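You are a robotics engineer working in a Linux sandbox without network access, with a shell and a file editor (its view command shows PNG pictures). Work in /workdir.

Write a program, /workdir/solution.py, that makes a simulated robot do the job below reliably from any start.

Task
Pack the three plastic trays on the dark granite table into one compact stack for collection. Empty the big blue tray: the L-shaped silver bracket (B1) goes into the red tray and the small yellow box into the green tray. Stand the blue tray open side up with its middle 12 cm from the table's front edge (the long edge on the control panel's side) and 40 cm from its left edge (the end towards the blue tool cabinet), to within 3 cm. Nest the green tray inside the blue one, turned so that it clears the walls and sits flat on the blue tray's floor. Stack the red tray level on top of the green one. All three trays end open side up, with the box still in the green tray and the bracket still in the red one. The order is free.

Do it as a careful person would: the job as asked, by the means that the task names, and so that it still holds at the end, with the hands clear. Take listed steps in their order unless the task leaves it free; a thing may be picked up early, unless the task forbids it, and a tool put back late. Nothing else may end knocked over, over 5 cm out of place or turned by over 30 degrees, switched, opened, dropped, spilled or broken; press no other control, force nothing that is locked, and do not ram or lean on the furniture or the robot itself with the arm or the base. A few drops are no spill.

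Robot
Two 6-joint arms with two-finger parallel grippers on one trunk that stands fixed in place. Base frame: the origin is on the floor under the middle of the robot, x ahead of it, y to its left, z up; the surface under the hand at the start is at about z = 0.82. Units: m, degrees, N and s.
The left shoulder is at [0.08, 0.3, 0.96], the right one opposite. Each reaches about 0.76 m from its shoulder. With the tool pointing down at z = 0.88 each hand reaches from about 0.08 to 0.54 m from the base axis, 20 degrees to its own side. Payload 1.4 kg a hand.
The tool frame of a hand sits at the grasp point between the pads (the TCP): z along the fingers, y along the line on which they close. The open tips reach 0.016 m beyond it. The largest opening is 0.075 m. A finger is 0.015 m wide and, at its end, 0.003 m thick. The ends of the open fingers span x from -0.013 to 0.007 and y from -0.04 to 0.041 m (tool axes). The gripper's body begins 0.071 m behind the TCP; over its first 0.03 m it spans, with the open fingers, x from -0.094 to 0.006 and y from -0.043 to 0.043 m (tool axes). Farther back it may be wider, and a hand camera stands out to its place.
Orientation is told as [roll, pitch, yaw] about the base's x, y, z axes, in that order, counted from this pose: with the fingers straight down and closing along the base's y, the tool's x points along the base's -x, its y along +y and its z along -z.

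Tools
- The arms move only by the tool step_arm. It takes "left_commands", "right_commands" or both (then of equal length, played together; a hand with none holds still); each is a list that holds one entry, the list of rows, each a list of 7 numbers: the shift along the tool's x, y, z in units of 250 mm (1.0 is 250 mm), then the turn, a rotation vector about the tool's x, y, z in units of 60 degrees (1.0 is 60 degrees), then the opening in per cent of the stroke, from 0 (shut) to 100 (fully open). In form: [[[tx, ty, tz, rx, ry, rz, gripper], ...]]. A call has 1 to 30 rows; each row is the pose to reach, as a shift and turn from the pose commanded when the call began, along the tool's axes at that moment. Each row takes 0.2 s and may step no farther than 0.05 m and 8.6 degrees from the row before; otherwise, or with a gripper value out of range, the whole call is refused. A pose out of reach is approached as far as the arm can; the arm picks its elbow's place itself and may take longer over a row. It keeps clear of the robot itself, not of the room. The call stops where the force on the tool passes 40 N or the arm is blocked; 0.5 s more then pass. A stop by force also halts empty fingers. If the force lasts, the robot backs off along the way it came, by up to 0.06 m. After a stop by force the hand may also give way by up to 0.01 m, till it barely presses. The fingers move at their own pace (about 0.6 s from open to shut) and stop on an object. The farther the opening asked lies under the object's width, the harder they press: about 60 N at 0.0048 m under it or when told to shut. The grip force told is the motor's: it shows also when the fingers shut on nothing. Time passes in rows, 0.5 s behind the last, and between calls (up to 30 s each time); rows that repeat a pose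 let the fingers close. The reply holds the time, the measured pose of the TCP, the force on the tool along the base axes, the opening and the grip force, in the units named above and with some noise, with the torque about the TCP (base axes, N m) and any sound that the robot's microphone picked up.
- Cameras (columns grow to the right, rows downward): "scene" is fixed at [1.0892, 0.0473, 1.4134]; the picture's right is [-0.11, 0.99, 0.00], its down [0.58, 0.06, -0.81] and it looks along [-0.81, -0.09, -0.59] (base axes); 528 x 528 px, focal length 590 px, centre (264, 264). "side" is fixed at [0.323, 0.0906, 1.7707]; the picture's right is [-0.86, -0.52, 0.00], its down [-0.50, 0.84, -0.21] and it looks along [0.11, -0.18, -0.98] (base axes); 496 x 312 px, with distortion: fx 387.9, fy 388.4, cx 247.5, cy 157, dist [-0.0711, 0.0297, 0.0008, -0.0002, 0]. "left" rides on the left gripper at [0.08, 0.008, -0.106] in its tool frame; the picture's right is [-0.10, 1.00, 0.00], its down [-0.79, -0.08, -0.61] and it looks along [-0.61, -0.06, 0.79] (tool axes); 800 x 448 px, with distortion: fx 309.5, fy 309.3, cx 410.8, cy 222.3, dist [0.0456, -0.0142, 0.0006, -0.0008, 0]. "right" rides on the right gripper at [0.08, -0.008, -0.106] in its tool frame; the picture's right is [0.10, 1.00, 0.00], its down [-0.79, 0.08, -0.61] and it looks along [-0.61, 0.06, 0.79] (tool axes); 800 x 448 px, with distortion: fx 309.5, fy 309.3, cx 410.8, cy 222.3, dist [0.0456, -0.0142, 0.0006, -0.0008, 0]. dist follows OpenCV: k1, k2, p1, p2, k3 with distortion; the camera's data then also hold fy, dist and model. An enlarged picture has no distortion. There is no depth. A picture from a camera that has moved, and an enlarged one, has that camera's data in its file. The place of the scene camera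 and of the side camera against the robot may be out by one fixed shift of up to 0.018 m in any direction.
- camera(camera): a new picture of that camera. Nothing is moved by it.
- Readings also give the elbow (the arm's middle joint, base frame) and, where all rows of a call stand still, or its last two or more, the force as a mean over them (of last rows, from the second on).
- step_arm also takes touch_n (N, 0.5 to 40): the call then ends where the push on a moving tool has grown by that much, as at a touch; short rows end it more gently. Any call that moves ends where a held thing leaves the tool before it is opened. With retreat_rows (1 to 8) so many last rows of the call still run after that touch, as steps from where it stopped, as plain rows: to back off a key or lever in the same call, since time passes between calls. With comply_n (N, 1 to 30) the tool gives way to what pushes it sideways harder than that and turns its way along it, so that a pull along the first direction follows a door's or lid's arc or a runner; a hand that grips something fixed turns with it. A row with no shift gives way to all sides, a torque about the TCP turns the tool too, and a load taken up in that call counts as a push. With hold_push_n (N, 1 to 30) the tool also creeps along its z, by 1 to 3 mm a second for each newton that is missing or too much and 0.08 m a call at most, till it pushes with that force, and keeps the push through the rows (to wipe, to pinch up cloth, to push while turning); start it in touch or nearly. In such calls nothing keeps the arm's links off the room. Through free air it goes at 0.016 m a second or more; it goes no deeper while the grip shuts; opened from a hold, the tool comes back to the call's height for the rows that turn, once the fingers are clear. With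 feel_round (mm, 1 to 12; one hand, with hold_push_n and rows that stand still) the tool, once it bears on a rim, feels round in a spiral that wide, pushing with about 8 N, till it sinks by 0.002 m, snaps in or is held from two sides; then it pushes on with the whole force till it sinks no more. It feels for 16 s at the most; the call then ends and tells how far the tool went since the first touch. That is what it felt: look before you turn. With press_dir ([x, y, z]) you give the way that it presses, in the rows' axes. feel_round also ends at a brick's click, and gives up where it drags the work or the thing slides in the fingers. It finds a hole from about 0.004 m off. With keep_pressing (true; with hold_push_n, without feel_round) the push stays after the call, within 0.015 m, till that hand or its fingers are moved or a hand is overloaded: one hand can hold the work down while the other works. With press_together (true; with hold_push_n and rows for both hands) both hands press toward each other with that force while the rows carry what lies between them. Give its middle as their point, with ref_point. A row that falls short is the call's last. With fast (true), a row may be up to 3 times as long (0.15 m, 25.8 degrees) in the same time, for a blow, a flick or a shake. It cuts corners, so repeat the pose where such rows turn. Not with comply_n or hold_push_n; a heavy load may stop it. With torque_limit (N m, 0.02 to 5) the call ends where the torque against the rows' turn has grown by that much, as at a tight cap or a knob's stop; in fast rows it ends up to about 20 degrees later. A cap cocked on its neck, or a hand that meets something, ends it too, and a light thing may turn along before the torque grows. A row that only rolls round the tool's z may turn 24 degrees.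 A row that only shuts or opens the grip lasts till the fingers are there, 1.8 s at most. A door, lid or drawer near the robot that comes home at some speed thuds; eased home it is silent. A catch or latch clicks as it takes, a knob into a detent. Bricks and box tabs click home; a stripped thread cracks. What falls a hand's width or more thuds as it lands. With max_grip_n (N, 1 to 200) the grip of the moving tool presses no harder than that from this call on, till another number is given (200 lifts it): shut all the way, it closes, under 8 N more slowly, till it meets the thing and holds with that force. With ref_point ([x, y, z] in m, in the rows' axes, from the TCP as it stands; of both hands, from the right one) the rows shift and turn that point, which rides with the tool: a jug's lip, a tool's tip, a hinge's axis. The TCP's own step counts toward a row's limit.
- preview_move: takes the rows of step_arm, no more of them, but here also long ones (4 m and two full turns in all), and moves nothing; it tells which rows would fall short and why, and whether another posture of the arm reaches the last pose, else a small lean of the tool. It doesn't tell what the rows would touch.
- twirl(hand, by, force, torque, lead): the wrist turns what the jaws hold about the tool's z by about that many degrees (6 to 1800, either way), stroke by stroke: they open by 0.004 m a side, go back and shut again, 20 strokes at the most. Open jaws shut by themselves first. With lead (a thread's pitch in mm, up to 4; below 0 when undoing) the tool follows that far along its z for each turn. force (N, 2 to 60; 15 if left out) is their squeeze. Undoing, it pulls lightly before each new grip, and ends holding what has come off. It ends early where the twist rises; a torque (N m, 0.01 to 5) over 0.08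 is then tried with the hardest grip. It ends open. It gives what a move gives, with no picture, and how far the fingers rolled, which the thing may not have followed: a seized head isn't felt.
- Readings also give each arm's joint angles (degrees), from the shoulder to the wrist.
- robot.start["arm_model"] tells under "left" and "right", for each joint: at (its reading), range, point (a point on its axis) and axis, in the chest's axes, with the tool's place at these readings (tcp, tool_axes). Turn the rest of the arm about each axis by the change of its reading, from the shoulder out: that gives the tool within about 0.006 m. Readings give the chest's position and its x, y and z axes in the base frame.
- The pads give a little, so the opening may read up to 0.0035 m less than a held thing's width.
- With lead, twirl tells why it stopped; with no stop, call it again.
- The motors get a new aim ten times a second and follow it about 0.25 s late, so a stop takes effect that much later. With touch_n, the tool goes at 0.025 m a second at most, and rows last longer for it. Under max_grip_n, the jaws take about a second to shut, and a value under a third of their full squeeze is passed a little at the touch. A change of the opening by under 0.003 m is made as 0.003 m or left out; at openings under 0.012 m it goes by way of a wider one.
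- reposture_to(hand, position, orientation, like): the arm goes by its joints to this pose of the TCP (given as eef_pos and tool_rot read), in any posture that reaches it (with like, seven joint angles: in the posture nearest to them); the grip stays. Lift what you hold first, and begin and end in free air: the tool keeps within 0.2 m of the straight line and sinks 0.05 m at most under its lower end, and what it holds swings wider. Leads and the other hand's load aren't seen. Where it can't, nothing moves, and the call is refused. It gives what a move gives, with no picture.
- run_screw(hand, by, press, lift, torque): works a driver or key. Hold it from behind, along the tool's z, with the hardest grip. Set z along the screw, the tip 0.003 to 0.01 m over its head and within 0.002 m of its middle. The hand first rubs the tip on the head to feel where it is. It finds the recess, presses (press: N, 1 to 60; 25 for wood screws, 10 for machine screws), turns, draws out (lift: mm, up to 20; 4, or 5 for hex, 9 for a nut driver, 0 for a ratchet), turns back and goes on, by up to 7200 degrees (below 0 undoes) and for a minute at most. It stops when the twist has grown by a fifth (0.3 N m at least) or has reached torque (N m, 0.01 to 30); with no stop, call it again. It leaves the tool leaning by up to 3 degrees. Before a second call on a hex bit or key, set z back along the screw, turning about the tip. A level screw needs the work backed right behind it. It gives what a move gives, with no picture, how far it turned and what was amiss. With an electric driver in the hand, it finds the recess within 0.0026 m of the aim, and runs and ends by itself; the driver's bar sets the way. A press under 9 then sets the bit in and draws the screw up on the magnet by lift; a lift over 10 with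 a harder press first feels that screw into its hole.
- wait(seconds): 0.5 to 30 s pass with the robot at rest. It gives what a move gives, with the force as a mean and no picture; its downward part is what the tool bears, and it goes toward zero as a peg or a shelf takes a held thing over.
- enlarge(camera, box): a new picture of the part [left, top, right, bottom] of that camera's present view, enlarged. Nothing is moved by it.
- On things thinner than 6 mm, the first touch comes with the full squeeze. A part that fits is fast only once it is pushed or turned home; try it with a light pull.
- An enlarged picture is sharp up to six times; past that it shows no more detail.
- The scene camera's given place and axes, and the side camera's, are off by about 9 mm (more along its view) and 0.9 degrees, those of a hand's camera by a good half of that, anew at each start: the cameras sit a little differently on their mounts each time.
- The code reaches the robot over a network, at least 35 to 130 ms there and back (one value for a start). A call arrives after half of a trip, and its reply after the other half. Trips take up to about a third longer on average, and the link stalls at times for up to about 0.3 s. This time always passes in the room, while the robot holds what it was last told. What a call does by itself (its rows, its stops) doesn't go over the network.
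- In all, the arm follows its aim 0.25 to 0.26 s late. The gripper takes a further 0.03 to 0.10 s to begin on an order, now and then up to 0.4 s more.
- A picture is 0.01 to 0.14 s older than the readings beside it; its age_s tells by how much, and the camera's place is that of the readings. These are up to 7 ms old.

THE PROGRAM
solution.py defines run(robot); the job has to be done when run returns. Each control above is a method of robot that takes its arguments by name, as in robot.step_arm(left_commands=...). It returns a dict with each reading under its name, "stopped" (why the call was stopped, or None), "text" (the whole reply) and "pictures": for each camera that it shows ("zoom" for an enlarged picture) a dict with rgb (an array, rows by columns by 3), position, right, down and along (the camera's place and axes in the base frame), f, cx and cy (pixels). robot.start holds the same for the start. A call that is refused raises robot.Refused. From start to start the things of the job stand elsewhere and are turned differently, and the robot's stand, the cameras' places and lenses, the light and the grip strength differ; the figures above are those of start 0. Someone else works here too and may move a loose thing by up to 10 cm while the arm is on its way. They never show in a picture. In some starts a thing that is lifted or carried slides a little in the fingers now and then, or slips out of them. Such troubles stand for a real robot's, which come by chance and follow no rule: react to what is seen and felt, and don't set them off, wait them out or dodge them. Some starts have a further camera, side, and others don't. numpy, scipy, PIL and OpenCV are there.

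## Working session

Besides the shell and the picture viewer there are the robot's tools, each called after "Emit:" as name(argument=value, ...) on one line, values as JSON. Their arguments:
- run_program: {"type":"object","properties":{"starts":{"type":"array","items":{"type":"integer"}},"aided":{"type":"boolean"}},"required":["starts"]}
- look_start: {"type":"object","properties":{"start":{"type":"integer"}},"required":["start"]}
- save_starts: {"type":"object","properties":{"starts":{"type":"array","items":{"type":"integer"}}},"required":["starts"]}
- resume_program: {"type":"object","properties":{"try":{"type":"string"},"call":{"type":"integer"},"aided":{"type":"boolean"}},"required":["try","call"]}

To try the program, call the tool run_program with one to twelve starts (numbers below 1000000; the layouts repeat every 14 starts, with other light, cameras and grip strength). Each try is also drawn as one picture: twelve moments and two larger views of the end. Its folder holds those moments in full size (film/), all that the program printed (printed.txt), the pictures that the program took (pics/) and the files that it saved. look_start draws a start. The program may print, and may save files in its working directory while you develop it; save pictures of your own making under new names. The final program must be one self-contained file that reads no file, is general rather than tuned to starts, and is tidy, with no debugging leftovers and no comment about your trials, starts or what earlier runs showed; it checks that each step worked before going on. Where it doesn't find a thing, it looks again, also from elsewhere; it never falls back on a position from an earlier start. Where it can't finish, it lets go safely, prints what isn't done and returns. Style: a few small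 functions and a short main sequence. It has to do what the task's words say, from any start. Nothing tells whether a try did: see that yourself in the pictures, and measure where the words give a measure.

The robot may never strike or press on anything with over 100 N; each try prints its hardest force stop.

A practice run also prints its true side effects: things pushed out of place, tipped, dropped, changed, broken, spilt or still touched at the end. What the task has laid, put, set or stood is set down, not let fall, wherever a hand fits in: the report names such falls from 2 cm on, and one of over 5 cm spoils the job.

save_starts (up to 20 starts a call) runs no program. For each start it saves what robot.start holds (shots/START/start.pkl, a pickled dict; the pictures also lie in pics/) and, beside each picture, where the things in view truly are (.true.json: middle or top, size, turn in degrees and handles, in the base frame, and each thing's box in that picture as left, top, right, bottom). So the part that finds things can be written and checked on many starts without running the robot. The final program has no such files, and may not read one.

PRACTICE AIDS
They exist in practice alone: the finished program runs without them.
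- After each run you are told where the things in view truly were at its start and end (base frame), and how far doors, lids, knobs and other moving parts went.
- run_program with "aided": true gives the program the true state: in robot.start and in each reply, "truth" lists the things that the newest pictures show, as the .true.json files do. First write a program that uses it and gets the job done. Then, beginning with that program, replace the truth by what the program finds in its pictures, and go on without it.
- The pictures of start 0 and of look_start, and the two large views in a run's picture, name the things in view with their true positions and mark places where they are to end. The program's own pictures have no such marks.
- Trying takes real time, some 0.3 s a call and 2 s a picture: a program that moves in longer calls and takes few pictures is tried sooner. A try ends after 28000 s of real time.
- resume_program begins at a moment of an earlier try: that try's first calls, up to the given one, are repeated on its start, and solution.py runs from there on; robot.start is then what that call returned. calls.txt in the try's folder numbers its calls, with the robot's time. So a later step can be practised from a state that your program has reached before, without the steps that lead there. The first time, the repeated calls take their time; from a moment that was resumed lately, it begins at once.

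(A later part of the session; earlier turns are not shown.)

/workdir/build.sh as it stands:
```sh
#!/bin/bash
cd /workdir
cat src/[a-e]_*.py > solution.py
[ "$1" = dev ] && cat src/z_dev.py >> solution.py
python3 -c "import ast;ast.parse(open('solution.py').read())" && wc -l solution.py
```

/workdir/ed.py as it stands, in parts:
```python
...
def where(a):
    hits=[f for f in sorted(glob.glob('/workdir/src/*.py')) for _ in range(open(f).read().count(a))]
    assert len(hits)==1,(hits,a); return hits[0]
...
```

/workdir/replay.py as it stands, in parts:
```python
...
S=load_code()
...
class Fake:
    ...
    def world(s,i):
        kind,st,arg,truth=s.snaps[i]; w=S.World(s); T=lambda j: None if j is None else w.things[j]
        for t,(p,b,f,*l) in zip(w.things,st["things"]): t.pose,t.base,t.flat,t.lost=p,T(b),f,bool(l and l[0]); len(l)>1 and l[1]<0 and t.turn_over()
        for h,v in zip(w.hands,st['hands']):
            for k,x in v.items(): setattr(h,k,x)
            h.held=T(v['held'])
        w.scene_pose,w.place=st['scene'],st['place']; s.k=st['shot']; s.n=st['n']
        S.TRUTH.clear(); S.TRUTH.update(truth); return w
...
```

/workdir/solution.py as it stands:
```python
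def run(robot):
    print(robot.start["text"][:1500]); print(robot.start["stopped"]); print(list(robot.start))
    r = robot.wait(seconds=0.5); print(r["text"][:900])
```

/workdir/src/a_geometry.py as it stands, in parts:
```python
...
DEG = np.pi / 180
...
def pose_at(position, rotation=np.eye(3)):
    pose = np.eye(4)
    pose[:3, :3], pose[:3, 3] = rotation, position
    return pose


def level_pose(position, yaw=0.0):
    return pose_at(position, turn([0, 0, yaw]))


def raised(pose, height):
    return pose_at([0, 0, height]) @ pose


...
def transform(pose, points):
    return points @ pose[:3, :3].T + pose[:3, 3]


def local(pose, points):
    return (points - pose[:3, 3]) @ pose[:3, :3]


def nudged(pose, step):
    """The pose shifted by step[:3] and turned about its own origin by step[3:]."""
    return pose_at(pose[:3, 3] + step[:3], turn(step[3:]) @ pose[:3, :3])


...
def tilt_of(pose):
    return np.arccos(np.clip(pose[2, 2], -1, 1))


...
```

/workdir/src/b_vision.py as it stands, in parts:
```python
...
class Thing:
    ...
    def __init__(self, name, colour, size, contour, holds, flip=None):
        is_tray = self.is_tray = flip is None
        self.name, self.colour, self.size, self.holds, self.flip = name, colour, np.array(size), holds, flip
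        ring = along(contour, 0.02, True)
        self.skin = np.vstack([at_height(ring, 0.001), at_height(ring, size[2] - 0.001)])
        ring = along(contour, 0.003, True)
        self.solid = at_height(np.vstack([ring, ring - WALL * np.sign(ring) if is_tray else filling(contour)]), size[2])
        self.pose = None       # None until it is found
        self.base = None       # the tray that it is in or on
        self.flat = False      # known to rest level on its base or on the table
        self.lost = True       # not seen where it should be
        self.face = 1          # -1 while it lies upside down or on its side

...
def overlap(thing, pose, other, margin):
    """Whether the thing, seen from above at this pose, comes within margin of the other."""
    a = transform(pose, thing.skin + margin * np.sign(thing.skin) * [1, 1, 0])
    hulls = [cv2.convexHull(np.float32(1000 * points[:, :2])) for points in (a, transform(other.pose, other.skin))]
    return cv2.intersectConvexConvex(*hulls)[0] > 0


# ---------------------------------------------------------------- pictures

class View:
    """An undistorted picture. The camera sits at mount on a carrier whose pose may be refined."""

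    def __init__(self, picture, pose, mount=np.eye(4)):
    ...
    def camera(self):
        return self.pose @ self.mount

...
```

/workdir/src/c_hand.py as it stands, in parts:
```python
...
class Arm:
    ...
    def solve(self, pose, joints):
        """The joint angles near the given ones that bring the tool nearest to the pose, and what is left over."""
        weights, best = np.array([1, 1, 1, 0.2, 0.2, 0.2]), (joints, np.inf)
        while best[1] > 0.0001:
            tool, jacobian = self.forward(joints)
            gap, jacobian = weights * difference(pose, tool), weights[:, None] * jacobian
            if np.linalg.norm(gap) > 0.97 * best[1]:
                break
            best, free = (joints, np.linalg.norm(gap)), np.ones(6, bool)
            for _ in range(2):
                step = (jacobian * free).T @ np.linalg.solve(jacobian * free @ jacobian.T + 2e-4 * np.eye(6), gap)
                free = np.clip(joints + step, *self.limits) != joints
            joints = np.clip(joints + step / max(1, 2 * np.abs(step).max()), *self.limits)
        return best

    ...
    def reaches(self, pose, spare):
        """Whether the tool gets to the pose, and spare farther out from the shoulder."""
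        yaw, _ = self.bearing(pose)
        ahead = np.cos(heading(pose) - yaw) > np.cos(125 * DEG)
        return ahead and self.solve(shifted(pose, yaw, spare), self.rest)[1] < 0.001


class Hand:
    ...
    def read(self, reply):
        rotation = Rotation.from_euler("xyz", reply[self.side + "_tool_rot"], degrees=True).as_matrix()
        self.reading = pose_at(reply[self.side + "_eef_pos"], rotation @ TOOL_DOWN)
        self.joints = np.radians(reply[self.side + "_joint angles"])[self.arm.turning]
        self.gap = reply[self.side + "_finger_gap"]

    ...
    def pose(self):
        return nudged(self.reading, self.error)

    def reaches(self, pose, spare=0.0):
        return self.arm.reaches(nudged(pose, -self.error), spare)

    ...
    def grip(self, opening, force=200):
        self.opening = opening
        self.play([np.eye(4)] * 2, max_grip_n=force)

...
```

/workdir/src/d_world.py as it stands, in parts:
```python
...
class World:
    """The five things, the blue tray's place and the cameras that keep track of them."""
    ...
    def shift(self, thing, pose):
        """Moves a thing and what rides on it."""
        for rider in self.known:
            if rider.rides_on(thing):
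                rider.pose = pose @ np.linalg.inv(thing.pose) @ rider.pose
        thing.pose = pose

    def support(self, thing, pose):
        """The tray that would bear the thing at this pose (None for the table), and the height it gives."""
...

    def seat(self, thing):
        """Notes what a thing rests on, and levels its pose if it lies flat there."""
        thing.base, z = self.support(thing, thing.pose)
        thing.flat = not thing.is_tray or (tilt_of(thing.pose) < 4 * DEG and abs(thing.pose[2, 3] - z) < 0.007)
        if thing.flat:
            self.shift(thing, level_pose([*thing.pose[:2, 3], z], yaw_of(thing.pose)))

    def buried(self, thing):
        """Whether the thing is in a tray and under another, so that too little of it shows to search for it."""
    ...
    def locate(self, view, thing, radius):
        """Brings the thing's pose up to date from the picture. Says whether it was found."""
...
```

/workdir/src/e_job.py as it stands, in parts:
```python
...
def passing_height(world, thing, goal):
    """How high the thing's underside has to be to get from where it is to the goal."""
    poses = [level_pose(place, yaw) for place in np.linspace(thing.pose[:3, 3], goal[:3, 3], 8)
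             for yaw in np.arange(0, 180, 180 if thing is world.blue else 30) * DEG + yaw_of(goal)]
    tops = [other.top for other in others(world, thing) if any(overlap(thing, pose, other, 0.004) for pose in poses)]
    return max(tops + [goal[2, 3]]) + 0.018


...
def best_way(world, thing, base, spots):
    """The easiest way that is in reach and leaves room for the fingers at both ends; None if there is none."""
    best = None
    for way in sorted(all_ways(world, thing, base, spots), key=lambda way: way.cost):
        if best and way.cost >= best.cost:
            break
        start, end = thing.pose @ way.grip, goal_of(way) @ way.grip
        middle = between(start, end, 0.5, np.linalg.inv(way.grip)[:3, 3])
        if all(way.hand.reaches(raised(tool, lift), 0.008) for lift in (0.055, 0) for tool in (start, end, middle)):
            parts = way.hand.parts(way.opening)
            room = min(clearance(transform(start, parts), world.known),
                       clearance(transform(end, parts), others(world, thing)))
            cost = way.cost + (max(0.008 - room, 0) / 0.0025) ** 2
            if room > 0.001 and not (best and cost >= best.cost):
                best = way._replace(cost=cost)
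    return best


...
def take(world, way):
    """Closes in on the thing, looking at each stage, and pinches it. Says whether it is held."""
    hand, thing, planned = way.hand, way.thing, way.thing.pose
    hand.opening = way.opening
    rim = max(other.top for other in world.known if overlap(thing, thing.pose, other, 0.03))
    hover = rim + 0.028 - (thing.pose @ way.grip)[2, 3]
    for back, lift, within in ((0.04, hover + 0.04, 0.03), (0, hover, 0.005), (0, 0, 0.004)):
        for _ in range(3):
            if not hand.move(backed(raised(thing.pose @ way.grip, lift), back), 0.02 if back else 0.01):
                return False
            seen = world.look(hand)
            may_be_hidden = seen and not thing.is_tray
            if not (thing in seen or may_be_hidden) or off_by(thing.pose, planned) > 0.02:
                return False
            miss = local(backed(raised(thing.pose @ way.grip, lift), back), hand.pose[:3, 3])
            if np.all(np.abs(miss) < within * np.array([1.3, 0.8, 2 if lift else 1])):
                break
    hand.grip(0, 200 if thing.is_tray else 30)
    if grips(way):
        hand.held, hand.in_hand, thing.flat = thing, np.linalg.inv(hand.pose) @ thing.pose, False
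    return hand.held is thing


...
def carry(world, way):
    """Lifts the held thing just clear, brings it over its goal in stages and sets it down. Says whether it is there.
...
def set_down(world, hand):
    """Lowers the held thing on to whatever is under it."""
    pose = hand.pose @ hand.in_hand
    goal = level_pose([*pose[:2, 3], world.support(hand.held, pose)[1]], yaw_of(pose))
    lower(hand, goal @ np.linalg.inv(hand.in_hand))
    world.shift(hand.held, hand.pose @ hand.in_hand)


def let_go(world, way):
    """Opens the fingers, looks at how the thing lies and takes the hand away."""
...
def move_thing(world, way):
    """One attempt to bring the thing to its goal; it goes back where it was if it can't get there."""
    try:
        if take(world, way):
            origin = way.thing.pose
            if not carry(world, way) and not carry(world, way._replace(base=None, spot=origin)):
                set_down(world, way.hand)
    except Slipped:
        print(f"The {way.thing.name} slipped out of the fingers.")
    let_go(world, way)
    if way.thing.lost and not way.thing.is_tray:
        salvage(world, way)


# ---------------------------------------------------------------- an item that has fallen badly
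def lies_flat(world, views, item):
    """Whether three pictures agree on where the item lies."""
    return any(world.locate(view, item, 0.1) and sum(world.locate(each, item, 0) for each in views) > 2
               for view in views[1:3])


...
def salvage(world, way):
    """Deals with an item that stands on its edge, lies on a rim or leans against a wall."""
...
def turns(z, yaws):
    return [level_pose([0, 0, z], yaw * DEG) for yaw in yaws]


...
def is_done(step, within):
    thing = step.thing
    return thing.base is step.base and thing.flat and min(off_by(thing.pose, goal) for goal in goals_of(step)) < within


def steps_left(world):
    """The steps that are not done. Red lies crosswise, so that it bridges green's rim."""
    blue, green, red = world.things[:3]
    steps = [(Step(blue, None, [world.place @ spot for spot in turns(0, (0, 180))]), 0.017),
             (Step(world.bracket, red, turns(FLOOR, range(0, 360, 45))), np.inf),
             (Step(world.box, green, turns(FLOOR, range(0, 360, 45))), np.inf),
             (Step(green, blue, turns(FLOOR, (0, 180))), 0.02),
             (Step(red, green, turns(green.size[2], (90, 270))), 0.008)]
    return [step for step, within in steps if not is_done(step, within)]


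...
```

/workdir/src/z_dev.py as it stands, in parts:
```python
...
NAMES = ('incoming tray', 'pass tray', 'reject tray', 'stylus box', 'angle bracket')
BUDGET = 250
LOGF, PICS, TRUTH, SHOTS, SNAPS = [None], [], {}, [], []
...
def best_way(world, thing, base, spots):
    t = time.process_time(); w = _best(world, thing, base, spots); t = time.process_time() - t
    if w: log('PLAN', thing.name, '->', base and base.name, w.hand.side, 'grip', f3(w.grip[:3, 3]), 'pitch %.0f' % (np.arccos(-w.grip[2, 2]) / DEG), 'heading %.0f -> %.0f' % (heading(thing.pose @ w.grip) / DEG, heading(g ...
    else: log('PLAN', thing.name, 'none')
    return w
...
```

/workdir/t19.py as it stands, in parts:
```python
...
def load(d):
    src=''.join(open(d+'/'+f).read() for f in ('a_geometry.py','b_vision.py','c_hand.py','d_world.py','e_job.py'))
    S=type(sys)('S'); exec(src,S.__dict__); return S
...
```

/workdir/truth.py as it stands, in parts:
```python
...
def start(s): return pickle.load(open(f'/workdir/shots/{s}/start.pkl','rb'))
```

```bash
cd /workdir && cp -r src src_bak6 && cat ed.py && python3 - <<'E'
import re
def sub(f,a,b):
    s=open('/workdir/src/'+f).read(); assert s.count(a)==1,(f,a,s.count(a)); open('/workdir/src/'+f,'w').write(s.replace(a,b))
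sub('c_hand.py','''        weights, best = np.array([1, 1, 1, 0.2, 0.2, 0.2]), (joints, np.inf)
''','''        weights, best = np.array([1, 1, 1, 0.2, 0.2, 0.2]), (joints, np.inf)
        limits = np.minimum(self.limits[0], joints), np.maximum(self.limits[1], joints)
''')
sub('c_hand.py','free = np.clip(joints + step, *self.limits) != joints','free = np.clip(joints + step, *limits) != joints')
sub('c_hand.py','2 * np.abs(step).max()), *self.limits)','2 * np.abs(step).max()), *limits)')
sub('a_geometry.py','''        self.pose = None       # None until it is found
''','''        self.headroom = 0.018 if is_tray else 0.045      # an item may swivel in the fingers and hang down
        self.pose = None       # None until it is found
''')
sub('e_job.py','return max(tops + [goal[2, 3]]) + 0.018','return max(tops + [goal[2, 3]]) + thing.headroom')
sub('e_job.py','''        if all(way.hand.reaches(raised(tool, lift), 0.008) for lift in (0.055, 0) for tool in (start, end, middle)):
''','''        if all(way.hand.reaches(raised(tool, lift), 0.008) for lift in lifts for tool in (start, end, middle)):
''')
sub('e_job.py','''    best = None
    for way in sorted(all_ways''','''    best, lifts = None, (thing.headroom + 0.037, 0)
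    for way in sorted(all_ways''')
sub('e_job.py','''        hand.held, hand.in_hand, thing.flat = thing, np.linalg.inv(hand.pose) @ thing.pose, False
''','''        hand.held, hand.in_hand = thing, np.linalg.inv(hand.pose) @ thing.pose
''')
sub('e_job.py','''    try:
        if take(world, way):
            origin = way.thing.pose
            if not carry(world, way) and not carry(world, way._replace(base=None, spot=origin)):
                set_down(world, way.hand)
    except Slipped:
        print(f"The {way.thing.name} slipped out of the fingers.")
    let_go(world, way)
    if way.thing.lost and not way.thing.is_tray:
        salvage(world, way)
''','''    thing = way.thing
    try:
        if take(world, way):
            origin = thing.pose if thing.base is None else np.linalg.inv(thing.base.pose) @ thing.pose
            way_back, thing.base, thing.flat = way._replace(base=thing.base, spot=origin), None, False
            if not carry(world, way) and not carry(world, way_back):
                set_down(world, way.hand)
    except Slipped:
        print(f"The {thing.name} slipped out of the fingers.")
    let_go(world, way)
    if not thing.is_tray and (thing.lost or not thing.flat):
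        salvage(world, way)
''')
sub('d_world.py','''    def seat(self, thing):
        """Notes what a thing rests on, and levels its pose if it lies flat there."""
        thing.base, z = self.support(thing, thing.pose)
        thing.flat = not thing.is_tray or (tilt_of(thing.pose) < 4 * DEG and abs(thing.pose[2, 3] - z) < 0.007)
''','''    def seat(self, thing):
        """Notes what a thing rests on, and levels its pose if it lies flat there."""
        thing.base, z = self.support(thing, thing.pose)
        if thing.is_tray:
            thing.flat = tilt_of(thing.pose) < 4 * DEG and abs(thing.pose[2, 3] - z) < 0.007
        else:
            thing.flat = not any(straddles(thing, tray) for tray in self.trays if tray.pose[2, 3] - 0.015 < z < tray.top)
''')
sub('a_geometry.py','''    return cv2.intersectConvexConvex(*hulls)[0] > 0
''','''    return cv2.intersectConvexConvex(*hulls)[0] > 0


def straddles(item, tray):
    """Whether the item, seen from above, lies across a wall of the tray."""
    depths = (tray.size[:2] / 2 - np.abs(local(tray.pose, transform(item.pose, item.skin))[:, :2])).min(1)
    return depths.min() < -0.006 and depths.max() > 0.006
''')
sub('e_job.py','''    return any(world.locate(view, item, 0.1) and sum(world.locate(each, item, 0) for each in views) > 2
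               for view in views[1:3])''','''    return any(world.locate(view, item, 0.1) and sum(world.locate(each, item, 0) for each in views) > 2 and item.flat
               for view in views[1:3])''')
sub('e_job.py','''    """The steps that are not done. Red lies crosswise, so that it bridges green's rim."""
''','''    """The steps that are not done, a stray item's first. Red lies crosswise, so that it bridges green's rim."""
''')
sub('e_job.py','''    return [step for step, within in steps if not is_done(step, within)]
''','''    return sorted((step for step, within in steps if not is_done(step, within)),
                  key=lambda step: step.thing.is_tray or (step.thing.flat and step.thing.base is not None))
''')
E
./build.sh; awk 'length>120' solution.py; ls *.py
```

```text
import glob
def where(a):
    hits=[f for f in sorted(glob.glob('/workdir/src/*.py')) for _ in range(open(f).read().count(a))]
    assert len(hits)==1,(hits,a); return hits[0]
def sub(a,b):
    f=where(a); s=open(f).read(); open(f,'w').write(s.replace(a,b))
def between(a,b,new):
    f=where(a); s=open(f).read(); i=s.index(a); j=s.index(b,i) if b else len(s); open(f,'w').write(s[:i]+new+s[j:])
1361 solution.py
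bench.py
cand_028.py
col.py
e1.py
e2.py
e3.py
ed.py
fing.py
fing2.py
fing3.py
good_022.py
hullset.py
jolt.py
kin.py
mc.py
mont.py
p1.py
p2.py
p3.py
p4.py
pm.py
replay.py
set20.py
show.py
solution.py
summ.py
t1.py
t10.py
t11.py
t12.py
t13.py
t14.py
t15.py
t16.py
t17.py
t18.py
t19.py
t2.py
t20.py
t21.py
t22.py
t23.py
t24.py
t25.py
t26.py
t27.py
t28.py
t29.py
t3.py
t30.py
t31.py
t32.py
t33.py
t34.py
t35.py
t36.py
t37.py
t38.py
t39.py
t4.py
t5.py
t6.py
t7.py
t8.py
t9.py
trouble.py
truth.py
x_cycle.py
x_draw.py
x_drop.pyTraceback (most recent call last):
  File "<stdin>", line 10, in <module>
  File "<stdin>", line 3, in sub
AssertionError: ('a_geometry.py', '        self.pose = None       # None until it is found\n', 0)
```

```bash
cd /workdir && python3 - <<'E'
from ed import sub
sub('''        self.pose = None       # None until it is found
''','''        self.headroom = 0.018 if is_tray else 0.045      # an item may swivel in the fingers and hang down
        self.pose = None       # None until it is found
''')
sub('return max(tops + [goal[2, 3]]) + 0.018','return max(tops + [goal[2, 3]]) + thing.headroom')
sub('''        if all(way.hand.reaches(raised(tool, lift), 0.008) for lift in (0.055, 0) for tool in (start, end, middle)):
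''','''        if all(way.hand.reaches(raised(tool, lift), 0.008) for lift in lifts for tool in (start, end, middle)):
''')
sub('''    best = None
    for way in sorted(all_ways''','''    best, lifts = None, (thing.headroom + 0.037, 0)
    for way in sorted(all_ways''')
sub('''        hand.held, hand.in_hand, thing.flat = thing, np.linalg.inv(hand.pose) @ thing.pose, False
''','''        hand.held, hand.in_hand = thing, np.linalg.inv(hand.pose) @ thing.pose
''')
sub('''    try:
        if take(world, way):
            origin = way.thing.pose
            if not carry(world, way) and not carry(world, way._replace(base=None, spot=origin)):
                set_down(world, way.hand)
    except Slipped:
        print(f"The {way.thing.name} slipped out of the fingers.")
    let_go(world, way)
    if way.thing.lost and not way.thing.is_tray:
        salvage(world, way)
''','''    thing = way.thing
    try:
        if take(world, way):
            origin = thing.pose if thing.base is None else np.linalg.inv(thing.base.pose) @ thing.pose
            way_back = way._replace(base=thing.base, spot=origin)
            thing.base, thing.flat = None, False
            if not carry(world, way) and not carry(world, way_back):
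                set_down(world, way.hand)
    except Slipped:
        print(f"The {thing.name} slipped out of the fingers.")
    let_go(world, way)
    if not thing.is_tray and (thing.lost or not thing.flat):
        salvage(world, way)
''')
sub('''        thing.flat = not thing.is_tray or (tilt_of(thing.pose) < 4 * DEG and abs(thing.pose[2, 3] - z) < 0.007)
''','''        if thing.is_tray:
            thing.flat = tilt_of(thing.pose) < 4 * DEG and abs(thing.pose[2, 3] - z) < 0.007
        else:
            thing.flat = not any(straddles(thing, tray) and tray.pose[2, 3] - 0.015 < z < tray.top
                                 for tray in self.trays)
''')
sub('''    return cv2.intersectConvexConvex(*hulls)[0] > 0
''','''    return cv2.intersectConvexConvex(*hulls)[0] > 0


def straddles(item, tray):
    """Whether the item, seen from above, lies across a wall of the tray."""
    depths = (tray.size[:2] / 2 - np.abs(local(tray.pose, transform(item.pose, item.skin))[:, :2])).min(1)
    return depths.min() < -0.006 and depths.max() > 0.006
''')
sub('''    return any(world.locate(view, item, 0.1) and sum(world.locate(each, item, 0) for each in views) > 2
               for view in views[1:3])''','''    return any(world.locate(view, item, 0.1) and sum(world.locate(each, item, 0) for each in views) > 2 and item.flat
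               for view in views[1:3])''')
sub('''    """The steps that are not done. Red lies crosswise, so that it bridges green's rim."""
''','''    """The steps that are not done, a stray item's first. Red lies crosswise, so that it bridges green's rim."""
''')
sub('''    return [step for step, within in steps if not is_done(step, within)]
''','''    return sorted((step for step, within in steps if not is_done(step, within)),
                  key=lambda step: step.thing.is_tray or (step.thing.flat and step.thing.base is not None))
''')
E
./build.sh; awk 'length>120' solution.py; diff cand_028.py solution.py | grep -c '^[<>]'; cat x_cycle.py x_drop.py; ls shots | head -50 | tr '\n' ' '
```

```text
1376 solution.py
44

BUDGET = 2000
def relb():
    a, b = TRUTH['reject tray'], TRUTH['angle bracket']; y = np.radians(a['yaw']); d = np.array(b['centre']) - a['centre']
    return np.array([1000*(d[0]*np.cos(y)+d[1]*np.sin(y)), 1000*(-d[0]*np.sin(y)+d[1]*np.cos(y)), b.get('tilt', 0)])
def pack(world):
    for _ in range(2):
        overview(world); move_thing(world, plan(world, steps_left(world)[0]))
    overview(world)
    way = best_way(world, world.red, world.green, turns(.035, range(0, 360, 30))); hand, thing = way.hand, way.thing
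    assert take(world, way); out = []
    for k in range(30):
        b0 = relb(); g0 = hand.gap; z0 = local(thing.pose, transform(hand.pose, PAD))[2]; origin = thing.pose
        hand.settle(raised(hand.pose, .057), .005)
        if not grips(way): out.append('SLIP'); break
        world.look(hand); b1 = relb(); z1 = local(thing.pose, transform(hand.pose, PAD))[2]
        out.append('%.1f>%.1f s%.0f b%.0f%s' % (1000*g0, 1000*hand.gap, 1000*(z1-z0), np.linalg.norm((b1-b0)[:2]), ' FLIP' if b1[2] > 30 else ''))
        if b1[2] > 30: break
        lower(hand, level_pose([*origin[:2, 3], TABLE_Z], yaw_of(origin))); world.shift(thing, hand.pose @ hand.in_hand); world.seat(thing); hand.held = None; thing.flat = False
        hand.grip(way.opening); hand.move(raised(hand.pose, .015)); world.look(hand); hand.move(thing.pose @ way.grip, .01); world.look(hand)
        hand.grip(0, 200); hand.held, hand.in_hand, thing.flat = thing, np.linalg.inv(hand.pose) @ thing.pose, False
    print(' | '.join(out))

INJECT = ''
BUDGET = 1100
def state_of(world, name):
    tr = TRUTH[name]; c = np.array(tr['centre'])
    t = max(world.trays, key=lambda t: -np.max(np.abs(local(t.pose, c)[:2]) - t.size[:2] / 2))
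    return '%s T%d z%.0f %s%+.0f' % (name[-3:], tr['tilt'], 1000 * (tr['foot_top_z'][1] - .82), t.name[:3], -1000 * np.max(np.abs(local(t.pose, c)[:2]) - t.size[:2] / 2))
CUR = [None, None]
_pinch, _draw = pinch_top, draw_off
def pinch_top(world, hand, points):
    s = state_of(*CUR); ok = _pinch(world, hand, points); log('INJECT pinch@%d' % world.robot.n, s[4:], 'gap %.0f' % (1000 * hand.gap)); return ok
def draw_off(world, hand, points):
    s = state_of(*CUR); _draw(world, hand, points); log('INJECT draw@%d' % world.robot.n, s[4:])
_pack = pack
def pack(world):
    overview(world); move_thing(world, plan(world, steps_left(world)[0]))
    B = world.bracket, world.red, 'angle bracket'; X = world.box, world.green, 'stylus box'
    for item, tray, name in (B, B, B, X, B, B, B):
        overview(world); CUR[:] = world, name
        if TRUTH[name]['foot_top_z'][1] > .85: continue
        way = best_way(world, item, tray, turns(FLOOR, range(0, 360, 45)))
        if not way: continue
        if not take(world, way): let_go(world, way); continue
        hand = way.hand; goal = goal_of(way); line = np.linspace(item.pose[:3, 3], goal[:3, 3], 200)
        if item.base is tray: line = np.linspace(goal[:3, 3], world.blue.pose[:3, 3], 200)
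        if item.base is None: line = np.linspace(goal[:3, 3], world.blue.pose[:3, 3], 200)
        t = tray if RNG.random() < .4 else world.blue
        d = np.max(np.abs(local(t.pose, line)[:, :2]) - t.size[:2] / 2, 1); i = np.argmin(np.abs(d - RNG.uniform(-.02, .02)))
        hand.settle(raised(hand.pose, .873 - item.pose[2, 3]), .005)
        spot = level_pose([*line[i, :2], .873], yaw_of(item.pose) + i / 200 * difference(goal, item.pose)[5])
        hand.settle(spot @ np.linalg.inv(hand.in_hand), .005); world.shift(item, hand.pose @ hand.in_hand)
        let_go(world, way); s = state_of(world, name); log('INJECT |drop', s)
        if item.lost: salvage(world, way)
        if state_of(world, name)[:11] != s[:11]: log('INJECT end', state_of(world, name)[4:])
    COUNT.clear(); _pack(world)
0 1 10 11 12 13 14 15 16 17 18 19 2 3 4 5 6 7 8 9 
```

```bash
cd /workdir && cat > t40.py <<'E'
import pickle,json,glob,numpy as np,sys
from multiprocessing import Pool
from replay import S
NAMES=('incoming tray','pass tray','reject tray','stylus box','angle bracket')
class R: pass
def one(n):
    r=R(); r.start=pickle.load(open(f'shots/{n}/start.pkl','rb'))
    T={}
    for f in glob.glob(f'shots/{n}/pics/*.true.json'):
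        j=json.load(open(f)); j=j if isinstance(j,list) else j.get('things',j)
        for t in j: T[t['name']]=t
    rng=np.random.default_rng(n); out=[]
    for trial in range(6):
        w=S.World(r)
        for th,nm in zip(w.things,NAMES):
            t=T[nm]; th.pose=S.level_pose([*t['centre'][:2],.82 if th.is_tray else .824],np.radians(t['yaw'])); th.flat=True; th.lost=False
            if th is w.bracket: th.pose=th.pose@S.pose_at([-.007,-.006,0])
            if not th.is_tray: th.base=w.blue
        w.shift(w.blue,S.level_pose([*(np.array(T['granite table']['centre'][:2])+[-.49,.43]),.82],-np.pi/2))
        for item,tray in w.loads:
            if trial:
                a=rng.uniform(0,6.28); d=rng.uniform(.04,.1); p=S.nudged(tray.pose,np.r_[d*np.cos(a),d*np.sin(a),0,0,0,rng.uniform(-.4,.4)])
                if S.overlap(tray,p,w.blue,.005): continue
                tray.pose=p
            res=[]
            for h in (.018,.045):
                item.headroom=h; way=S.best_way(w,item,tray,S.turns(S.FLOOR,range(0,360,45)))
                res.append(way and '%s p%.0f c%.1f'%(way.hand.side[0],np.arccos(-way.grip[2,2])/S.DEG,way.cost))
            out.append((n,trial,item.name[:3],tray.pose[:2,3].round(2).tolist(),*res))
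    return out
with Pool(8) as p: rs=sum(p.map(one,range(14)),[])
for r in rs:
    if r[4]!=r[5] or r[4] is None: print(r)
print(len(rs))
E
OMP_NUM_THREADS=1 python3 t40.py
```

```text
(0, 0, 'bra', [0.49, 0.23], 'l p25 c12.8', 'l p35 c15.1')
(0, 1, 'bra', [0.45, 0.19], 'l p25 c12.7', 'l p35 c15.0')
(0, 2, 'bra', [0.42, 0.18], 'l p25 c12.3', 'l p35 c14.6')
(0, 3, 'bra', [0.51, 0.2], 'l p25 c13.2', 'l p35 c15.5')
(0, 4, 'bra', [0.47, 0.29], 'l p25 c12.6', 'l p35 c14.9')
(0, 5, 'bra', [0.44, 0.19], 'l p25 c12.6', 'l p35 c14.9')
(1, 0, 'bra', [0.52, 0.17], 'l p25 c12.5', 'l p25 c13.3')
(1, 1, 'bra', [0.42, 0.16], 'l p25 c11.6', 'l p25 c12.4')
(1, 2, 'bra', [0.55, 0.11], 'l p25 c12.9', 'l p25 c13.8')
(1, 3, 'bra', [0.48, 0.25], 'l p25 c11.9', 'l p25 c12.7')
(1, 4, 'bra', [0.54, 0.23], 'l p25 c12.5', 'l p25 c13.4')
(2, 0, 'bra', [0.52, 0.26], 'l p25 c13.3', 'l p35 c15.6')
(2, 1, 'bra', [0.52, 0.32], 'l p25 c13.2', 'l p35 c15.5')
(2, 2, 'bra', [0.54, 0.31], 'l p25 c13.3', 'l p35 c15.6')
(2, 3, 'bra', [0.45, 0.3], 'l p25 c12.5', 'l p35 c14.8')
(2, 4, 'bra', [0.48, 0.3], 'l p25 c12.8', 'l p35 c15.1')
(2, 5, 'bra', [0.48, 0.35], 'l p25 c12.8', 'l p35 c15.1')
(3, 0, 'bra', [0.49, 0.28], 'l p15 c11.0', 'l p25 c11.8')
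(3, 1, 'bra', [0.54, 0.31], 'l p15 c11.5', 'l p25 c12.3')
(3, 2, 'bra', [0.44, 0.29], 'l p15 c10.5', 'l p25 c11.3')
(3, 3, 'bra', [0.42, 0.31], 'l p15 c10.3', 'l p25 c11.1')
(3, 4, 'bra', [0.47, 0.23], 'l p15 c10.9', 'l p25 c11.7')
(3, 5, 'bra', [0.55, 0.23], 'l p15 c11.6', 'l p25 c12.4')
(4, 0, 'yel', [0.51, -0.34], 'r p15 c11.5', 'r p25 c13.0')
(4, 1, 'yel', [0.58, -0.3], 'r p15 c12.2', 'r p25 c13.7')
(4, 2, 'yel', [0.42, -0.36], 'r p15 c10.6', 'r p25 c12.1')
(4, 3, 'yel', [0.44, -0.27], 'r p15 c10.8', 'r p25 c12.3')
(4, 5, 'yel', [0.57, -0.35], 'r p15 c12.2', 'r p25 c13.6')
(6, 0, 'bra', [0.5, 0.17], 'l p25 c12.3', 'l p25 c13.1')
(6, 1, 'bra', [0.44, 0.15], 'l p25 c11.7', 'l p25 c12.6')
(7, 0, 'bra', [0.47, 0.18], 'l p25 c12.0', 'l p25 c12.8')
(7, 1, 'bra', [0.4, 0.12], 'l p25 c11.5', 'l p25 c12.4')
(7, 2, 'bra', [0.56, 0.19], 'l p25 c12.8', 'l p25 c13.7')
(7, 3, 'bra', [0.47, 0.25], 'l p25 c11.8', 'l p25 c12.6')
(7, 5, 'bra', [0.54, 0.2], 'l p25 c12.6', 'l p25 c13.4')
(8, 0, 'bra', [0.47, 0.16], 'r p35 c14.8', 'l p35 c15.5')
(8, 0, 'yel', [0.54, -0.34], 'r p15 c11.8', 'r p25 c13.3')
(8, 1, 'yel', [0.56, -0.43], 'r p15 c12.3', 'r p25 c13.7')
(8, 2, 'bra', [0.42, 0.18], 'r p35 c14.4', 'l p35 c15.0')
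(8, 2, 'yel', [0.48, -0.33], 'r p15 c11.2', 'r p25 c12.7')
(8, 3, 'yel', [0.49, -0.31], 'r p15 c11.4', 'r p25 c12.8')
(8, 4, 'bra', [0.41, 0.11], 'r p35 c14.2', 'l p35 c15.2')
(8, 4, 'yel', [0.57, -0.29], 'r p15 c12.1', 'r p25 c13.6')
(8, 5, 'yel', [0.47, -0.29], 'r p15 c11.2', 'r p25 c12.6')
(9, 0, 'bra', [0.52, 0.27], 'l p15 c11.3', 'l p25 c12.1')
(9, 1, 'bra', [0.56, 0.23], 'l p15 c11.7', 'l p25 c12.5')
(9, 4, 'bra', [0.49, 0.35], 'l p15 c11.0', 'l p25 c11.9')
(10, 1, 'bra', [0.56, 0.27], 'l p15 c11.0', 'l p25 c11.9')
(11, 0, 'bra', [0.56, 0.22], 'l p15 c12.0', 'l p25 c12.5')
(11, 1, 'bra', [0.6, 0.27], 'l p25 c13.0', 'l p35 c14.5')
(11, 2, 'bra', [0.6, 0.24], 'l p25 c13.0', 'l p35 c14.5')
(11, 4, 'bra', [0.59, 0.15], 'l p25 c12.9', 'l p35 c14.4')
(11, 5, 'bra', [0.51, 0.28], 'l p15 c11.2', 'l p25 c12.0')
(12, 0, 'yel', [0.51, -0.32], 'r p15 c11.5', 'r p25 c13.0')
(12, 1, 'yel', [0.54, -0.26], 'r p15 c11.9', 'r p25 c13.3')
(12, 2, 'yel', [0.54, -0.35], 'r p15 c11.8', 'r p25 c13.3')
(12, 3, 'yel', [0.45, -0.3], 'r p15 c11.0', 'r p25 c12.4')
(12, 5, 'yel', [0.56, -0.37], 'r p15 c12.0', 'r p25 c13.5')
(13, 0, 'bra', [0.53, 0.3], 'l p15 c11.4', 'l p25 c12.3')
(13, 2, 'bra', [0.5, 0.28], 'l p15 c11.0', 'l p25 c11.9')
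(13, 4, 'bra', [0.56, 0.24], 'l p15 c11.7', 'l p25 c12.5')
(13, 5, 'bra', [0.52, 0.2], 'l p15 c11.4', 'l p25 c12.2')
153
```

```bash
cd /workdir && python3 - <<'E'
from ed import sub
sub('0.018 if is_tray else 0.045      #','0.018 if is_tray else 0.04       #')
E
sed -i 's/(.018,.045)/(.018,.04)/' t40.py && OMP_NUM_THREADS=1 python3 t40.py | grep ', 0, \|None\|^1' ; sed -i 's/^BUDGET = 250/BUDGET = 450/' src/z_dev.py; ./build.sh dev
```

```text
(0, 0, 'bra', [0.49, 0.23], 'l p25 c12.8', 'l p35 c15.1')
(1, 0, 'bra', [0.52, 0.17], 'l p25 c12.5', 'l p25 c13.3')
(2, 0, 'bra', [0.52, 0.26], 'l p25 c13.3', 'l p35 c15.6')
(3, 0, 'bra', [0.49, 0.28], 'l p15 c11.0', 'l p25 c11.8')
(4, 0, 'yel', [0.51, -0.34], 'r p15 c11.5', 'r p25 c13.0')
(6, 0, 'bra', [0.5, 0.17], 'l p25 c12.3', 'l p25 c13.1')
(7, 0, 'bra', [0.47, 0.18], 'l p25 c12.0', 'l p25 c12.8')
(8, 0, 'bra', [0.47, 0.16], 'r p35 c14.8', 'l p35 c15.5')
(8, 0, 'yel', [0.54, -0.34], 'r p15 c11.8', 'r p25 c13.3')
(9, 0, 'bra', [0.52, 0.27], 'l p15 c11.3', 'l p25 c12.1')
(11, 0, 'bra', [0.56, 0.22], 'l p15 c12.0', 'l p25 c12.5')
(12, 0, 'yel', [0.51, -0.32], 'r p15 c11.5', 'r p25 c13.0')
(13, 0, 'bra', [0.53, 0.3], 'l p15 c11.4', 'l p25 c12.3')
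153
1488 solution.py
```

Emit:
resume_program(try="028_start53", call=94, aided=true)

```text
start 53: the program ran to its end; ended at 153 s after 0 calls; force stops 0; side effects: none; picture: runs/031_start53/film.png
truly, at the start (base frame, m): angle bracket middle [0.61, -0.004, 0.831], turned -90.0 degrees; reject tray middle [0.556, 0.221, 0.837], turned 133.0 degrees; stylus box middle [0.607, -0.094, 0.832], turned 0.0 degrees; pass tray middle [0.478, -0.22, 0.837], turned -147.0 degrees; incoming tray middle [0.577, -0.032, 0.834], turned -90.0 degrees; granite table middle [0.95, -0.43, 0.755], turned -90.0 degrees; program dial middle [0.64, -0.294, 0.852], turned to 0.0 degrees (shut 0.0, open 150.0); speed dial middle [0.64, -0.228, 0.852], turned to 75.0 degrees (shut 0.0, open 150.0); minus y key middle [0.646, -0.378, 0.847], slid to -0.0 (shut 0.0, open 0.003); minus x key middle [0.676, -0.348, 0.847], slid to -0.0 (shut 0.0, open 0.003); plus x key middle [0.676, -0.408, 0.847], slid to -0.0 (shut 0.0, open 0.003); down key middle [0.654, -0.454, 0.847], slid to -0.0 (shut 0.0, open 0.003); back light switch middle [0.706, -0.29, 0.846], turned to -11.0 degrees (shut -11.0, open 11.0); dome light switch middle [0.706, -0.255, 0.846], turned to -11.0 degrees (shut -11.0, open 11.0); plus y key middle [0.706, -0.378, 0.847], slid to -0.0 (shut 0.0, open 0.003); ring light switch middle [0.706, -0.22, 0.846], turned to 11.0 degrees (shut -11.0, open 11.0)
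truly, at the end (base frame, m): angle bracket middle [0.496, 0.031, 0.843], turned -90.0 degrees; reject tray middle [0.59, 0.293, 0.837], turned 146.0 degrees; stylus box middle [0.466, -0.147, 0.832], turned -4.0 degrees; pass tray middle [0.419, -0.258, 0.837], turned -149.0 degrees; incoming tray middle [0.44, -0.083, 0.834], turned -94.0 degrees; granite table middle [0.95, -0.43, 0.755], turned -90.0 degrees; minus y key middle [0.646, -0.378, 0.847], slid to -0.0 (shut 0.0, open 0.003); program dial middle [0.64, -0.294, 0.852], turned to 0.0 degrees (shut 0.0, open 150.0); down key middle [0.654, -0.454, 0.847], slid to -0.0 (shut 0.0, open 0.003); speed dial middle [0.64, -0.228, 0.852], turned to 75.0 degrees (shut 0.0, open 150.0); minus x key middle [0.676, -0.348, 0.847], slid to -0.0 (shut 0.0, open 0.003); plus x key middle [0.676, -0.408, 0.847], slid to -0.0 (shut 0.0, open 0.003); park key middle [0.654, -0.5, 0.847], slid to -0.0 (shut 0.0, open 0.003); run key middle [0.654, -0.54, 0.847], slid to -0.0 (shut 0.0, open 0.003); plus y key middle [0.706, -0.378, 0.847], slid to -0.0 (shut 0.0, open 0.003); up key middle [0.701, -0.454, 0.847], slid to -0.0 (shut 0.0, open 0.003)
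truly, parts that move: program dial turns from 0 (shut) to 150 (open) degrees: 0 at the start, 0 to 0 on the way, 0 at the end; speed dial turns from 0 (shut) to 150 (open) degrees: 75 at the start, 75 to 75 on the way, 75 at the end; minus y key slides from 0 (shut) to 3 (open) mm: -0 at the start, -0 to -0 on the way, -0 at the end; minus x key slides from 0 (shut) to 3 (open) mm: -0 at the start, -0 to -0 on the way, -0 at the end; plus x key slides from 0 (shut) to 3 (open) mm: -0 at the start, -0 to -0 on the way, -0 at the end; down key slides from 0 (shut) to 3 (open) mm: -0 at the start, -0 to -0 on the way, -0 at the end; back light switch turns from -11 (shut) to 11 (open) degrees: -11 at the start, -11 to -11 on the way, -11 at the end; dome light switch turns from -11 (shut) to 11 (open) degrees: -11 at the start, -11 to -11 on the way, -11 at the end
                                                     ~~~~~~~~~~~~~~~~~~~~~~~^^^^^^
KeyError: 'left'
```

```bash
cd /workdir && python3 - <<'E'
from ed import sub
sub('''    TRUTH.update({t['name']: t for t in robot.start.get('truth', [])})
''','''    TRUTH.update({t['name']: t for t in robot.start.get('truth', [])})
    for c in ('left', 'right', 'scene'):
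        if c not in robot.start['pictures']: robot.start['pictures'][c] = robot.camera(camera=c)['pictures'][c]
''')
E
./build.sh dev
```

```text
1490 solution.py
```

Emit:
resume_program(try="028_start53", call=94, aided=true)

```text
start 53: the program ran to its end; ended at 420 s after 173 calls; force stops 0; side effects: none; picture: runs/032_start53/film.png
truly, at the start (base frame, m): angle bracket middle [0.61, -0.004, 0.831], turned -90.0 degrees; reject tray middle [0.556, 0.221, 0.837], turned 133.0 degrees; stylus box middle [0.607, -0.094, 0.832], turned 0.0 degrees; pass tray middle [0.478, -0.22, 0.837], turned -147.0 degrees; incoming tray middle [0.577, -0.032, 0.834], turned -90.0 degrees; granite table middle [0.95, -0.43, 0.755], turned -90.0 degrees; program dial middle [0.64, -0.294, 0.852], turned to 0.0 degrees (shut 0.0, open 150.0); speed dial middle [0.64, -0.228, 0.852], turned to 75.0 degrees (shut 0.0, open 150.0); minus y key middle [0.646, -0.378, 0.847], slid to -0.0 (shut 0.0, open 0.003); minus x key middle [0.676, -0.348, 0.847], slid to -0.0 (shut 0.0, open 0.003); plus x key middle [0.676, -0.408, 0.847], slid to -0.0 (shut 0.0, open 0.003); down key middle [0.654, -0.454, 0.847], slid to -0.0 (shut 0.0, open 0.003); back light switch middle [0.706, -0.29, 0.846], turned to -11.0 degrees (shut -11.0, open 11.0); dome light switch middle [0.706, -0.255, 0.846], turned to -11.0 degrees (shut -11.0, open 11.0); plus y key middle [0.706, -0.378, 0.847], slid to -0.0 (shut 0.0, open 0.003); ring light switch middle [0.706, -0.22, 0.846], turned to 11.0 degrees (shut -11.0, open 11.0)
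truly, at the end (base frame, m): angle bracket middle [0.472, 0.01, 0.87], turned -51.0 degrees; reject tray middle [0.464, 0.007, 0.876], turned 180.0 degrees; stylus box middle [0.462, 0.009, 0.836], turned 44.0 degrees; pass tray middle [0.464, 0.01, 0.841], turned -90.0 degrees; incoming tray middle [0.464, 0.009, 0.834], turned -90.0 degrees; granite table middle [0.95, -0.43, 0.755], turned -90.0 degrees; minus y key middle [0.646, -0.378, 0.847], slid to -0.0 (shut 0.0, open 0.003); program dial middle [0.64, -0.294, 0.852], turned to 0.0 degrees (shut 0.0, open 150.0); down key middle [0.654, -0.454, 0.847], slid to -0.0 (shut 0.0, open 0.003); speed dial middle [0.64, -0.228, 0.852], turned to 75.0 degrees (shut 0.0, open 150.0); minus x key middle [0.676, -0.348, 0.847], slid to -0.0 (shut 0.0, open 0.003); plus x key middle [0.676, -0.408, 0.847], slid to -0.0 (shut 0.0, open 0.003); park key middle [0.654, -0.5, 0.847], slid to -0.0 (shut 0.0, open 0.003); run key middle [0.654, -0.54, 0.847], slid to -0.0 (shut 0.0, open 0.003); plus y key middle [0.706, -0.378, 0.847], slid to -0.0 (shut 0.0, open 0.003); up key middle [0.701, -0.454, 0.847], slid to -0.0 (shut 0.0, open 0.003)
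truly, parts that move: program dial turns from 0 (shut) to 150 (open) degrees: 0 at the start, 0 to 0 on the way, 0 at the end; speed dial turns from 0 (shut) to 150 (open) degrees: 75 at the start, 75 to 75 on the way, 75 at the end; minus y key slides from 0 (shut) to 3 (open) mm: -0 at the start, -0 to -0 on the way, -0 at the end; minus x key slides from 0 (shut) to 3 (open) mm: -0 at the start, -0 to -0 on the way, -0 at the end; plus x key slides from 0 (shut) to 3 (open) mm: -0 at the start, -0 to -0 on the way, -0 at the end; down key slides from 0 (shut) to 3 (open) mm: -0 at the start, -0 to -0 on the way, -0 at the end; back light switch turns from -11 (shut) to 11 (open) degrees: -11 at the start, -11 to -11 on the way, -11 at the end; dome light switch turns from -11 (shut) to 11 (open) degrees: -11 at the start, -11 to -11 on the way, -11 at the end
The blue tray slipped out of the fingers.
The trays are stacked, with the box in the green one and the bracket in the red one.
```

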